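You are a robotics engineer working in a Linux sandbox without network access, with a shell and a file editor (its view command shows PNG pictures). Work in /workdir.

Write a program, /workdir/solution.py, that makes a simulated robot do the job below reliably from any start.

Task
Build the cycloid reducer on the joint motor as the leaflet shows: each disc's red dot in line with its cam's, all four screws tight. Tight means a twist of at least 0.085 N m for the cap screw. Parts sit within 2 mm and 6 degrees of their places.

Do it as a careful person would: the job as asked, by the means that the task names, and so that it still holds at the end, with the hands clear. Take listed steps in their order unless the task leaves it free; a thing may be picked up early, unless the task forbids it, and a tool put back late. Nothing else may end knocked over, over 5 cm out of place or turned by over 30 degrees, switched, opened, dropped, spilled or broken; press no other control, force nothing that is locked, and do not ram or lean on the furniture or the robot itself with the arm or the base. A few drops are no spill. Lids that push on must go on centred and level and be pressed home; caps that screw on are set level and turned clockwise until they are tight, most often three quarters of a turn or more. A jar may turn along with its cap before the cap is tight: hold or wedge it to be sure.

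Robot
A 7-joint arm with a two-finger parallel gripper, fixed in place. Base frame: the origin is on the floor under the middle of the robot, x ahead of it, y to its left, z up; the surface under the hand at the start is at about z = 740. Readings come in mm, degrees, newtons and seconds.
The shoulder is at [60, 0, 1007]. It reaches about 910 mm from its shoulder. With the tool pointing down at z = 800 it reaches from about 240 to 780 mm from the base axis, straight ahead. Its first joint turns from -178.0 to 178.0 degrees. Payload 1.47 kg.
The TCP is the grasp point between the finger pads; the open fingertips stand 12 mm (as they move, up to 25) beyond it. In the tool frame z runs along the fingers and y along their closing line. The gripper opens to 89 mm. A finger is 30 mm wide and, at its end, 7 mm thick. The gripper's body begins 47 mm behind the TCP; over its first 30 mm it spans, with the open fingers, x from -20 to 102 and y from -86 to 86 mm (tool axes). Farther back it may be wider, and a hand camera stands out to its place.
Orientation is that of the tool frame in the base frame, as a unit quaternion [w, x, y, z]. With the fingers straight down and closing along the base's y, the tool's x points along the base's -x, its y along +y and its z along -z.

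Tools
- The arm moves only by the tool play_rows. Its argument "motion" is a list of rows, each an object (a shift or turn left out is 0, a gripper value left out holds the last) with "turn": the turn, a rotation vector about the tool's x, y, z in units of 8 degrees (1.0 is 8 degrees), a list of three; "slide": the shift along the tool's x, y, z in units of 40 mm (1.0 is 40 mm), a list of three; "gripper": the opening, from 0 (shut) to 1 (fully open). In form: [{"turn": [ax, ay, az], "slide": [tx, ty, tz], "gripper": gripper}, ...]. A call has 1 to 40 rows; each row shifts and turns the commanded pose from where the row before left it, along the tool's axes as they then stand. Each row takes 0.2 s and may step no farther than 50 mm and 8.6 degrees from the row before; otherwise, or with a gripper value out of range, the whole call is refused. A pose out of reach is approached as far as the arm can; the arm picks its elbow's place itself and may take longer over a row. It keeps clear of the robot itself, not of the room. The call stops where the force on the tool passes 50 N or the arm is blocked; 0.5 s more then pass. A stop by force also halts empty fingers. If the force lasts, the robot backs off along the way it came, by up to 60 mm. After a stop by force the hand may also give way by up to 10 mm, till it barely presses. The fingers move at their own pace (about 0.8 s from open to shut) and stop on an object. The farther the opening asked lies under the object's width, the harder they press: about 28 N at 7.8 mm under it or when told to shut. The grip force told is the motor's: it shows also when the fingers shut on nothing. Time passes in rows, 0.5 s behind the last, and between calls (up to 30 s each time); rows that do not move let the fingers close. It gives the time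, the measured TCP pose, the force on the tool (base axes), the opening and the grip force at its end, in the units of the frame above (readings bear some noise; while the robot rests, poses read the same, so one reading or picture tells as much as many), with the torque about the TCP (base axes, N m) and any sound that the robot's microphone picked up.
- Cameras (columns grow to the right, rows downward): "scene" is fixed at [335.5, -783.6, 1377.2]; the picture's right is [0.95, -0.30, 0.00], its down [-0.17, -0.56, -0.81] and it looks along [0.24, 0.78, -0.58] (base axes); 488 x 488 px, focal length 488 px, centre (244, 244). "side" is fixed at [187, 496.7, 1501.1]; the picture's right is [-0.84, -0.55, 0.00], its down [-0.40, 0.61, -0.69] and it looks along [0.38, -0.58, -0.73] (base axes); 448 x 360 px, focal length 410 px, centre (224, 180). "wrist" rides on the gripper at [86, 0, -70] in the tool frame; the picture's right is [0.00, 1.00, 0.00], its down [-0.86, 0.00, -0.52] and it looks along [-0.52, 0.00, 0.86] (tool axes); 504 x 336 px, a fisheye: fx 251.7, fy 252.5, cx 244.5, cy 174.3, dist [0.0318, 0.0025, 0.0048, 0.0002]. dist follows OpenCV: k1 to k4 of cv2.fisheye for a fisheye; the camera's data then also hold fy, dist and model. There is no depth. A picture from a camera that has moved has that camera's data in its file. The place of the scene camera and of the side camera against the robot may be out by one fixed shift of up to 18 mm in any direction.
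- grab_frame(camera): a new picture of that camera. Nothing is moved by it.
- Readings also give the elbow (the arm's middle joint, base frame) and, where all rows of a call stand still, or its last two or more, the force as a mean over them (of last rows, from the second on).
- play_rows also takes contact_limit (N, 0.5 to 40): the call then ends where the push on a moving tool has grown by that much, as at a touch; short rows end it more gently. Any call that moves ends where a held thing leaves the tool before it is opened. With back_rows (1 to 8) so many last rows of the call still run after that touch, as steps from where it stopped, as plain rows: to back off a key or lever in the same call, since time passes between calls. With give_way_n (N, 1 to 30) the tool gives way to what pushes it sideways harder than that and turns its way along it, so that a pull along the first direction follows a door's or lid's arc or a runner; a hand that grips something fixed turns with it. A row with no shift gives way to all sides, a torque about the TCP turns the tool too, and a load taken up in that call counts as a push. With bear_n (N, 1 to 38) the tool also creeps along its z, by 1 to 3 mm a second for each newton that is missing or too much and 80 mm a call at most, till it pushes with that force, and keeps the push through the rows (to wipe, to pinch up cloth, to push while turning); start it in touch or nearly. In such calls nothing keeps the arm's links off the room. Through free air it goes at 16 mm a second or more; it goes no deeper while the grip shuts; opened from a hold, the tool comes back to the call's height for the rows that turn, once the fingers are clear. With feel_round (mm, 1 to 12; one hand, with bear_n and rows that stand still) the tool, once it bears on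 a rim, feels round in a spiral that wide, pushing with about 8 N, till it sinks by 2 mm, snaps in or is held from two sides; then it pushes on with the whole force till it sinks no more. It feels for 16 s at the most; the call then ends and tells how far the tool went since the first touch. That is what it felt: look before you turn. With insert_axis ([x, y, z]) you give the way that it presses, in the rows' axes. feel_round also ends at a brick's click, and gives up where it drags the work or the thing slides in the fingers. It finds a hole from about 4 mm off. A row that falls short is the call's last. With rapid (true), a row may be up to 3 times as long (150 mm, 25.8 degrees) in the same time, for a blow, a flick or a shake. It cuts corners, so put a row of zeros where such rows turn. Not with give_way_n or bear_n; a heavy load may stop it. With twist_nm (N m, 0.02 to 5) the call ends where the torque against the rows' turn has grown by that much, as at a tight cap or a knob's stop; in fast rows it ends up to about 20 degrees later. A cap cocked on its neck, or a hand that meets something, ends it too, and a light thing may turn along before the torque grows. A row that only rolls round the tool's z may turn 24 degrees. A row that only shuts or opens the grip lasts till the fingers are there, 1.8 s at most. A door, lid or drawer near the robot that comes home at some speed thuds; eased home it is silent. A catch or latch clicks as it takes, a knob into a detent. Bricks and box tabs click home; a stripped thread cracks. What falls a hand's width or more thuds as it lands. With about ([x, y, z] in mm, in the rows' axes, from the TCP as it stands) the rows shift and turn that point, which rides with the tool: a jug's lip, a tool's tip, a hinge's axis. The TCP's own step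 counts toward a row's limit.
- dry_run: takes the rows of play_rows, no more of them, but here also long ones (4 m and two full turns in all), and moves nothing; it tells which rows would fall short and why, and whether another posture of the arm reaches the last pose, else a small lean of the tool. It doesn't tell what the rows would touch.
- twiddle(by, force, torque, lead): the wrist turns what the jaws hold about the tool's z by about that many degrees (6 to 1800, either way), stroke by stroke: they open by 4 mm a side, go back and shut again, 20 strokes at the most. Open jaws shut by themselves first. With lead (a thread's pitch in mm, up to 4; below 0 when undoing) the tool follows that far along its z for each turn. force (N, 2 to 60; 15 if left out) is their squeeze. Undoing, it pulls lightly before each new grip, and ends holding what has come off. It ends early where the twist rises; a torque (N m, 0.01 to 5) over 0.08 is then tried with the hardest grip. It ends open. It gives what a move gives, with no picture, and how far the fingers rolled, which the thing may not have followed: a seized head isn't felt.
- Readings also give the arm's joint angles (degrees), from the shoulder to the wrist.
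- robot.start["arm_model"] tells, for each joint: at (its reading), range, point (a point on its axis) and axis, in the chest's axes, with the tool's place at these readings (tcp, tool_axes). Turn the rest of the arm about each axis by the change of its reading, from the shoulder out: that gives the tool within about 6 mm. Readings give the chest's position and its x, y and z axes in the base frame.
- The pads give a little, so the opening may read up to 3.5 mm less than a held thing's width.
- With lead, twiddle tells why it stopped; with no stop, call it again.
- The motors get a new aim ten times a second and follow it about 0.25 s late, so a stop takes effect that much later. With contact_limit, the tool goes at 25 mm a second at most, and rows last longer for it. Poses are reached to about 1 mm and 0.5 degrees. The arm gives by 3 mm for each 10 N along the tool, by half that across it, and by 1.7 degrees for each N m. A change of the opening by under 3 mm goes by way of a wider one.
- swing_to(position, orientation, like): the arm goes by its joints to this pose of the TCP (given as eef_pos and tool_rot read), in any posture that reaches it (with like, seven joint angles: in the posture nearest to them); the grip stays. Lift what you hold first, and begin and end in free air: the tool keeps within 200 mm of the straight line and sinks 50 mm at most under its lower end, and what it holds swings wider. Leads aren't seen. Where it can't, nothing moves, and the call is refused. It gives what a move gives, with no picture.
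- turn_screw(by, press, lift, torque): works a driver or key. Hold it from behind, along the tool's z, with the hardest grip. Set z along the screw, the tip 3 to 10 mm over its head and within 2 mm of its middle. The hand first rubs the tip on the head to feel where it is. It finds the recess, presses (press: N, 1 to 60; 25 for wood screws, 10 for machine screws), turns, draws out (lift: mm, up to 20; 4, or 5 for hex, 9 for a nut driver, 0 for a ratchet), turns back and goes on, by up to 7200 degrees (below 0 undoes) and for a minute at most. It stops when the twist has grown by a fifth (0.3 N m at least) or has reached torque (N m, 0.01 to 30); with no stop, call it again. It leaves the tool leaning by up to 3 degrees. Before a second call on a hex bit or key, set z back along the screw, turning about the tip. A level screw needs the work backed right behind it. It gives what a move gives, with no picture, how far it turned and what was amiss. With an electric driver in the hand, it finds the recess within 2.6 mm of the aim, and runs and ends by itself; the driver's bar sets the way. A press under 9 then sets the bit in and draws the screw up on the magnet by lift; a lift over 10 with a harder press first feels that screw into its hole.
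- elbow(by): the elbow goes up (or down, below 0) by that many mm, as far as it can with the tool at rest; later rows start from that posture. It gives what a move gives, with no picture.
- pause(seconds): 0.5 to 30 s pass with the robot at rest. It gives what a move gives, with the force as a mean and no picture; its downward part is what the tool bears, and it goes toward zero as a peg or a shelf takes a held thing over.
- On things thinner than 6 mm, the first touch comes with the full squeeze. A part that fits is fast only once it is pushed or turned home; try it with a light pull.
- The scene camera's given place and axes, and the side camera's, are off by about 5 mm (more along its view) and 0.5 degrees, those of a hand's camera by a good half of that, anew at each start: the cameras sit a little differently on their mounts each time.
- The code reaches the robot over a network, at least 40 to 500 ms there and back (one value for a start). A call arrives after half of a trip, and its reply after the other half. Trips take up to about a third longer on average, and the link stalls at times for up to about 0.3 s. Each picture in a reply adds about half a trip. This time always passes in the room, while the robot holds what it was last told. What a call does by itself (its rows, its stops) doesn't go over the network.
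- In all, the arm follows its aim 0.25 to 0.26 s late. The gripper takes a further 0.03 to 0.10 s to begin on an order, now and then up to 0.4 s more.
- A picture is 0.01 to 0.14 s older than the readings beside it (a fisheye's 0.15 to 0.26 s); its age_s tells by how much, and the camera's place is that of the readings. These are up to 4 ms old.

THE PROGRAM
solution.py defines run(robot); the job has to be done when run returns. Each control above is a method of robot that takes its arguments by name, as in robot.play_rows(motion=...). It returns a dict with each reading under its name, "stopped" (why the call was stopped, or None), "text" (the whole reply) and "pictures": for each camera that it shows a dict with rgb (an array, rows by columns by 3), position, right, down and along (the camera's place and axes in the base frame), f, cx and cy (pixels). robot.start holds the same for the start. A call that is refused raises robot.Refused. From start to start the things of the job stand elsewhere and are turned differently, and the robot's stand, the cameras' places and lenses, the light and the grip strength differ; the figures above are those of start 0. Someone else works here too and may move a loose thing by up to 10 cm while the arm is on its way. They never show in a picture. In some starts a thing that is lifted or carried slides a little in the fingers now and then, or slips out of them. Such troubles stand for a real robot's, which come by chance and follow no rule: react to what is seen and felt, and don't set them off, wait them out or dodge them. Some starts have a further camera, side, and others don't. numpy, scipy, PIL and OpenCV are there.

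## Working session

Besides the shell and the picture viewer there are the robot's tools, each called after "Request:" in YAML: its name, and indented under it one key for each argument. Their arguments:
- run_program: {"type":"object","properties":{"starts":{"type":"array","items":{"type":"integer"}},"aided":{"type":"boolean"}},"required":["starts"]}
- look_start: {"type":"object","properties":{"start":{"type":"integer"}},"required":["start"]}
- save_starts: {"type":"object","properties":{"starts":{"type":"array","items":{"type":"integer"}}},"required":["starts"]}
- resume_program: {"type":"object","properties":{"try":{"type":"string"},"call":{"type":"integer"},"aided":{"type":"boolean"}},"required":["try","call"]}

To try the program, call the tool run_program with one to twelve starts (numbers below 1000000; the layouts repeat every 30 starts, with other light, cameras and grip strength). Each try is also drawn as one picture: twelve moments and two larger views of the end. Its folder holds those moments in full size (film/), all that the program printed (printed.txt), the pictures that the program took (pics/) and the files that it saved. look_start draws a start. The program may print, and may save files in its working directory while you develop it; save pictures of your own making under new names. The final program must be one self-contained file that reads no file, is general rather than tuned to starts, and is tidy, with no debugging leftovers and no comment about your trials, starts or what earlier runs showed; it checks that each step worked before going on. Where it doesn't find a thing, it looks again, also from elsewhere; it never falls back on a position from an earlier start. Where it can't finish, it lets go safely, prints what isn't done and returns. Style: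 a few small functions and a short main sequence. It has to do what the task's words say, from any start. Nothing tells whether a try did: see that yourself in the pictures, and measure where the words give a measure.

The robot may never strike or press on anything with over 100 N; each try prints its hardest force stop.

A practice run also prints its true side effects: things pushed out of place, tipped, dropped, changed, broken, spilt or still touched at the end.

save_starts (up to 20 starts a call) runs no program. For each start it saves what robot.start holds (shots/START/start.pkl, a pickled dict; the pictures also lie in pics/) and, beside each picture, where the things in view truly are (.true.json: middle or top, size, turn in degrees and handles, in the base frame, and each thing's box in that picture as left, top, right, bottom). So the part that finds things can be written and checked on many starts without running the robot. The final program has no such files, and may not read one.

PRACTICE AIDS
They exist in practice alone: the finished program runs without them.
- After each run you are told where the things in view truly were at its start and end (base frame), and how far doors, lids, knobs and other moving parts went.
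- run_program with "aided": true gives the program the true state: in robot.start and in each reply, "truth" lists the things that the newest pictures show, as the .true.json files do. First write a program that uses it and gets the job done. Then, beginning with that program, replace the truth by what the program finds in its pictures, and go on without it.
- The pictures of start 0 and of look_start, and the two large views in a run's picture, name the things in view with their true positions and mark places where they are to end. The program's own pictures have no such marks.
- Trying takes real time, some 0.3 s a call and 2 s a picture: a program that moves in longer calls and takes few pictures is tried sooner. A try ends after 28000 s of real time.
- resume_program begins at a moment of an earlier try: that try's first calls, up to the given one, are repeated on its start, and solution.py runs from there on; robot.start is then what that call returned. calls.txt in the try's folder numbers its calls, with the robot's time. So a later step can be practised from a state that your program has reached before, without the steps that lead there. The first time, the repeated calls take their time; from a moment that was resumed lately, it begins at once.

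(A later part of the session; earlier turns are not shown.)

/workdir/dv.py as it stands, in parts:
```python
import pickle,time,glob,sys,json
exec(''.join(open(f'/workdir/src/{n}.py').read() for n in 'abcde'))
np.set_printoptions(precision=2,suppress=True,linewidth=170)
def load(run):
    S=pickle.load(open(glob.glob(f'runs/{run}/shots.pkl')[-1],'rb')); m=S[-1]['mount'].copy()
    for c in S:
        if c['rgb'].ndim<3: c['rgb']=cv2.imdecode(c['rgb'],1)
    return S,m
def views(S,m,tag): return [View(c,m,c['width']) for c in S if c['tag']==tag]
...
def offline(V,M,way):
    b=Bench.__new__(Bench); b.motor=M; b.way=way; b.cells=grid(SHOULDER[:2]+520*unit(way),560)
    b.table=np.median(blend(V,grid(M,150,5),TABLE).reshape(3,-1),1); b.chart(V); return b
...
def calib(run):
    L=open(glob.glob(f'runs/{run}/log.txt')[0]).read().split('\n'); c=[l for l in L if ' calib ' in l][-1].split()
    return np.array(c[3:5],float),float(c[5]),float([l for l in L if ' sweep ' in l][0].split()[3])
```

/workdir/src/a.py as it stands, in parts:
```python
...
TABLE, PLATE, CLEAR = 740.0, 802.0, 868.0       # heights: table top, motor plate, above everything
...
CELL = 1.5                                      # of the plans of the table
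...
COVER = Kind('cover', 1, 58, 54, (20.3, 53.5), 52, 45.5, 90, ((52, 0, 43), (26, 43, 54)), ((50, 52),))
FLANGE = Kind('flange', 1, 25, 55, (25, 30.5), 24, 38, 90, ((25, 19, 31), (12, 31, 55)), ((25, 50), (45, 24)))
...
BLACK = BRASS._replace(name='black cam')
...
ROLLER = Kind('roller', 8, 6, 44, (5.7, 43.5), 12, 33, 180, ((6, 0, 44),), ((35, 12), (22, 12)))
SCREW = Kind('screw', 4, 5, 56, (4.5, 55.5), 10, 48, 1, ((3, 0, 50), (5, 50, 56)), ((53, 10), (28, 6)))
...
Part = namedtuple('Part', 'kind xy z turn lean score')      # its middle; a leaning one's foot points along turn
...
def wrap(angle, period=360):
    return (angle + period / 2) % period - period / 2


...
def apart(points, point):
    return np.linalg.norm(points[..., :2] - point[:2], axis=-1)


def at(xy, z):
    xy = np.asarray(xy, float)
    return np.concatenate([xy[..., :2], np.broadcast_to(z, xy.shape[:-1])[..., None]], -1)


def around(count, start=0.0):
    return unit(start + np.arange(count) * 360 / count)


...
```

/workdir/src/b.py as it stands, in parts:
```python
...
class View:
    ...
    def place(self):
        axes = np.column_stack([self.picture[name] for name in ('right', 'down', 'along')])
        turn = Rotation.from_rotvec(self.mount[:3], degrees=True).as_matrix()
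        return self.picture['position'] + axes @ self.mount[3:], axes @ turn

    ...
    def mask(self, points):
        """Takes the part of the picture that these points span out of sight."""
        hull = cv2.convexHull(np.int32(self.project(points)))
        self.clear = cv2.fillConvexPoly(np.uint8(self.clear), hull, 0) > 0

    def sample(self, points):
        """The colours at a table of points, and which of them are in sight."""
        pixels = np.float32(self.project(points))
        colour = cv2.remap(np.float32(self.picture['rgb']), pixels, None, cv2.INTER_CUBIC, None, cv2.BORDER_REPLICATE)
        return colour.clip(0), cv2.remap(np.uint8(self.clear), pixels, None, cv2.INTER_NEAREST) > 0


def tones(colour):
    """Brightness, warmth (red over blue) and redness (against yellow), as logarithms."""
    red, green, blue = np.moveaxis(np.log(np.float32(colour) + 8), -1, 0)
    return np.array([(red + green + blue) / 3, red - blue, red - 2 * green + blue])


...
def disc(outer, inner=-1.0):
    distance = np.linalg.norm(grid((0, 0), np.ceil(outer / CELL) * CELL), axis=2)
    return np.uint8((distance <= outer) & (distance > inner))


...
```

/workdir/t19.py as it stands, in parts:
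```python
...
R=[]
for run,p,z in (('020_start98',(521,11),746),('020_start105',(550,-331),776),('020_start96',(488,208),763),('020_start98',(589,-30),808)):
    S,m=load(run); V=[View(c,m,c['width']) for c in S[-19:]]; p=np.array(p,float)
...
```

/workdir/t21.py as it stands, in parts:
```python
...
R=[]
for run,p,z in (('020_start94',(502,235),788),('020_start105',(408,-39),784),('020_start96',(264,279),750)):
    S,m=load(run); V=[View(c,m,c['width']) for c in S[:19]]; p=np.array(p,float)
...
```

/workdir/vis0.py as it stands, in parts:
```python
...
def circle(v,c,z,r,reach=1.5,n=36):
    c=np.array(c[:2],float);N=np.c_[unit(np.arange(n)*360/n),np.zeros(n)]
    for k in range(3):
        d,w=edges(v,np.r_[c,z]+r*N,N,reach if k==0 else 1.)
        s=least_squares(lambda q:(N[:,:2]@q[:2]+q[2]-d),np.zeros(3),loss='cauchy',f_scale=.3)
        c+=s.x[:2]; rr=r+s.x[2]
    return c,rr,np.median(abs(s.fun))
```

View /workdir/v/a.png

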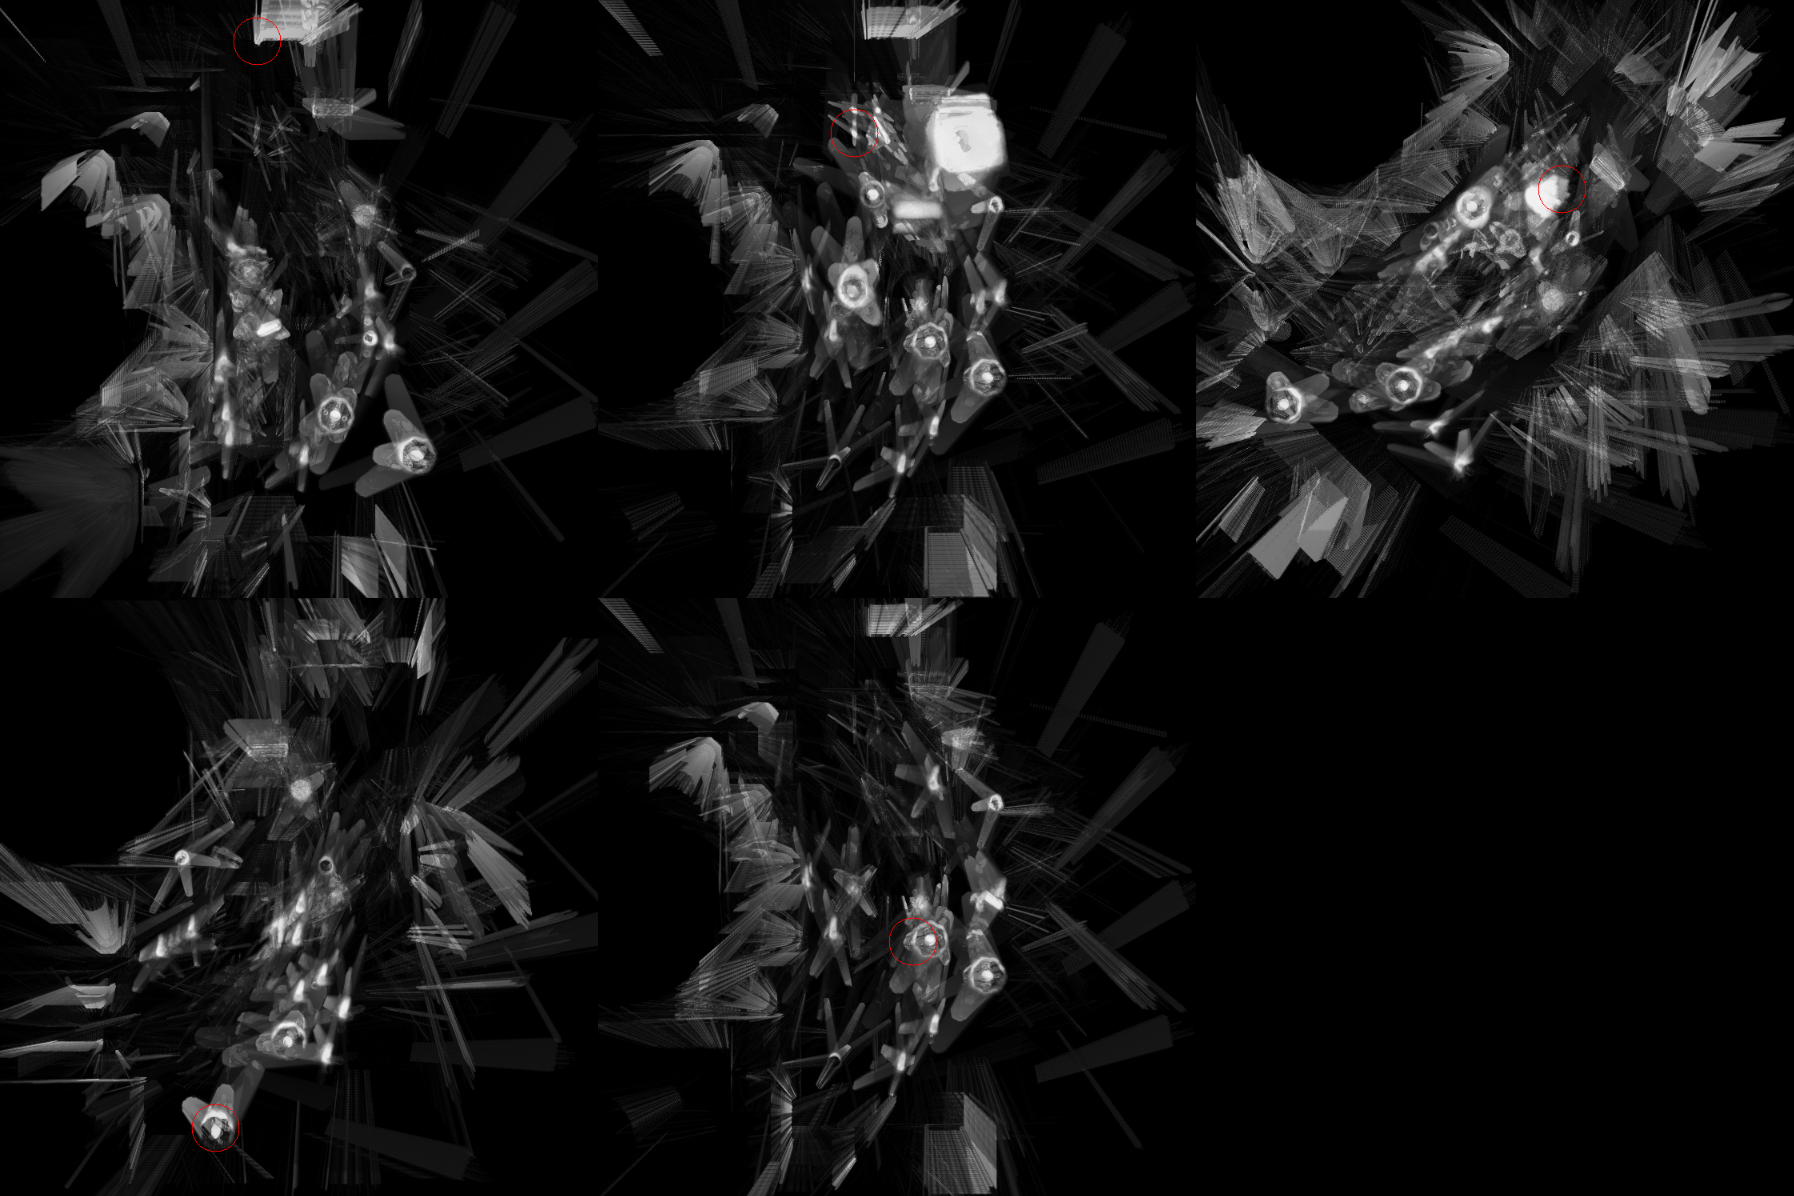

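```bash
cd /workdir && cat > src/s.py <<'E'
def novelty(kind, new, old, table):
    """How surely each point has changed, and to the colour of this kind of part."""
    shift = new - old
    shift -= np.median(shift.reshape(3, -1), 1)[:, None]
    light, warm, _ = new - table[:, None]
    if kind in (BLACK, SCREW, COVER):
        return np.minimum(-shift[0] / 0.3 - 0.3, -light / 0.2 - 1.5).clip(0, 1)
    hue = -warm / 0.15 - 1 if kind is FLANGE else warm / 0.06 - 0.5
    return np.minimum(np.linalg.norm(shift.T / [0.25, 0.1, 0.1], axis=1) - 0.3, hue).clip(0, 1)


def changes(kind, pairs, cells, table):
    """Per level and cell, how far the pairs of later and earlier views agree that such a part has come there."""
    plane, total = TABLE + 35, np.zeros((len(LEVELS), *cells.shape[:2], 2), np.float32)
    for new, old in pairs:
        (colour, seen), (before, known) = new.sample(at(cells, plane)), old.sample(at(cells, plane))
        eye, seen = new.place()[0], seen & known
        share = np.exp(-(apart(cells[seen], eye) / (eye[2] - plane)) ** 2)
        plan, under = np.zeros_like(total[0]), (eye[:2] - cells[0, 0]) / CELL
        plan[seen] = np.c_[share * novelty(kind, tones(colour[seen]), tones(before[seen]), table), share]
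        for level, z in zip(total, LEVELS):
            scale = (eye[2] - z) / (eye[2] - plane)
            level += cv2.warpAffine(plan, np.c_[scale * np.eye(2), (1 - scale) * under], plan.shape[1::-1])
    return total[..., 0] / (total[..., 1] + 0.2)


def probes(kind, random):
    """Points just inside and just outside a part's surface, in its own frame."""
    points = random.uniform(-1, 1, (20000, 3)) * [kind.radius + 6, kind.radius + 6, kind.height / 2 + 6]
    out, up = np.hypot(*points.T[:2]), kind.height / 2 - points[:, 2]
    beyond = np.min([np.max([out - radius, low - up, up - high], 0) for radius, low, high in kind.body], 0)
    return points[(beyond > -4) & (beyond < -0.5)][:200], points[(beyond > 1.5) & (beyond < 5.5)][:300]


def fit_stray(kind, volume, cells, ceiling):
    """The place and lean of a part that best explain the changes, by a random search that narrows."""
    random = np.random.default_rng(0)
    inside, outside = probes(kind, random)
    corner, steps = at(cells[0, 0], TABLE), np.array([CELL, CELL, LEVELS[1] - LEVELS[0]])

    def read(plan, points):
        return map_coordinates(plan, ((points - corner) / steps).T[plan.ndim - 1::-1], order=1, mode='nearest')

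    def score(states):
        axes = Rotation.from_euler('ZYX', states[:, 3:] @ [[1, 0, 0], [0, -1, 0]] + [0, 0, 180], degrees=True)
        within, without = (states[:, None, :3] + points @ axes.inv().as_matrix() for points in (inside, outside))
        low = within[..., 2].min(1) - 1
        afloat = np.maximum(TABLE - low, low - read(ceiling, states[:, :3]))
        return read(volume, within).mean(0) - read(volume, without).mean(0) - afloat.clip(0) / 50

    weight = (volume.astype(float) ** 4 * (LEVELS[:, None, None] < ceiling + kind.radius + 20)).ravel() + 1e-12
    seeds = np.unravel_index(random.choice(len(weight), 8000, p=weight / weight.sum()), volume.shape)
    states = np.c_[corner + np.transpose(seeds[::-1]) * steps, random.uniform(0, 1, (8000, 2)) * [360, 180]]
    for spread in np.geomspace(8, 0.3, 16):
        best = states[np.argsort(score(states))[-int(5 + 25 * spread):]]
        states = np.vstack([best, random.choice(best, 1500) + random.normal(0, spread, (1500, 5)) * [1, 1, 1, 3, 3]])
    x, y, z, turn, lean = best[-1]
    lean = wrap(lean, 180 * len(kind.body))
    return Part(kind, np.array([x, y]), z, turn % 360 + 180 * (lean < 0), abs(lean), score(best)[-1])


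E
sed -i 's/^TILTS = /LEVELS = np.arange(TABLE, CLEAR + 10, 3)        # at which dropped parts are looked for\nTILTS = /' src/a.py
cat > t24.py <<'E'
import pickle,time,glob,sys,json
src=''.join(open(f'/workdir/src/{n}.py').read() for n in 'abcds'); exec(src)
dv=open('dv.py').read().split('\n'); exec('\n'.join(dv[2:]))
R=[]
for run,k,kind,true in (('020_start98',3,ROLLER,(521,11,746,67,90)),('020_start105',6,SCREW,(550,-331,776,-32,87)),('020_start96',3,FLANGE,(488,208,763,-163,120)),('019_start92',3,ROLLER,None),('020_start105',3,ROLLER,None),('020_start121',3,BLACK,(333,380,832,32))):
    S,m=load(run); M,turn,way=calib(run); n=18 if run<'020' else 19; W=views(S,m,'sweep')
    if len(W)<k*n+n or k==0: print(run,len(W)); continue
    b=offline(W[:n],M,way); cells=b.cells
    ceiling=cv2.dilate(np.float32(b.heights),disc(25))*(b.usable)
    if kind is not BLACK:
      for v in W[:n]: v.mask(np.vstack([at(M+66*around(12),z) for z in (PLATE,860)]))
    t=time.time(); vol=changes(kind,zip(W[k*n:k*n+n],W[:n]),cells,b.table); t1=time.time(); p=fit_stray(kind,vol,cells,ceiling)
    print(run,M,np.r_[p.xy,p[2:]],true,'%.1f %.1f'%(t1-t,time.time()-t1))
    im=np.dstack([vol.max(0)*255*b.usable]*3).astype(np.uint8); cv2.circle(im,tuple(np.int32((p.xy-cells[0,0])/CELL)),30,(255,0,0),1); R.append(cv2.resize(im,None,fx=.7,fy=.7))
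out([R[:3],R[3:]])
E
python3 t24.py; grep "SLIP" runs/019_start92/log.txt | cut -c1-350
```

```text
020_start98 [606.55 -70.36] [520.52  10.08 748.04 338.32  84.56   0.52] (521, 11, 746, 67, 90) 7.9 3.5
020_start105 [606.83 -70.22] [ 550.67 -331.12  775.11  240.64   88.16    0.6 ] (550, -331, 776, -32, 87) 7.8 3.3
020_start96 [337.28 379.36] [468.61 216.93 763.63  19.76 119.71   0.36] (488, 208, 763, -163, 120) 13.2 4.2
019_start92 [406.96 330.29] [459.47 322.49 760.82 118.45  27.35   0.35] None 10.4 4.3
020_start105 [606.83 -70.22] [757.09  -6.76 747.48 217.34  86.21   0.52] None 13.9 3.7
020_start121 [337.42 379.72] [332.75 380.71 833.38 266.52  14.19   0.46] (333, 380, 832, 32) 8.2 3.1
 408.4 #210 SLIP disc [426.4 483.9 892.5] fit
 408.4 #211 SLIP truth (((423.0 488.0 745.0) 8.0 0) ((407.0 330.0 807.0) -90.0 0))
 906.6 #467 SLIP roller [391.1 353.6 927.7] fit
 906.6 #468 SLIP truth (((407.0 365.0 814.0) -75.0 0) ((239.0 380.0 762.0) -149.0 0) ((432.0 305.0 814.0) -34.0 0) ((442.0 330.0 814.0) 179.0 0) ((407.0 295.0 814.0) 72.0 0) ((461.0 350.0 754.0) -178.0 90) ((372.0 330.0 814.0) 69.0 0) ((550.0 579.0 762.0) -177.0 0))
```

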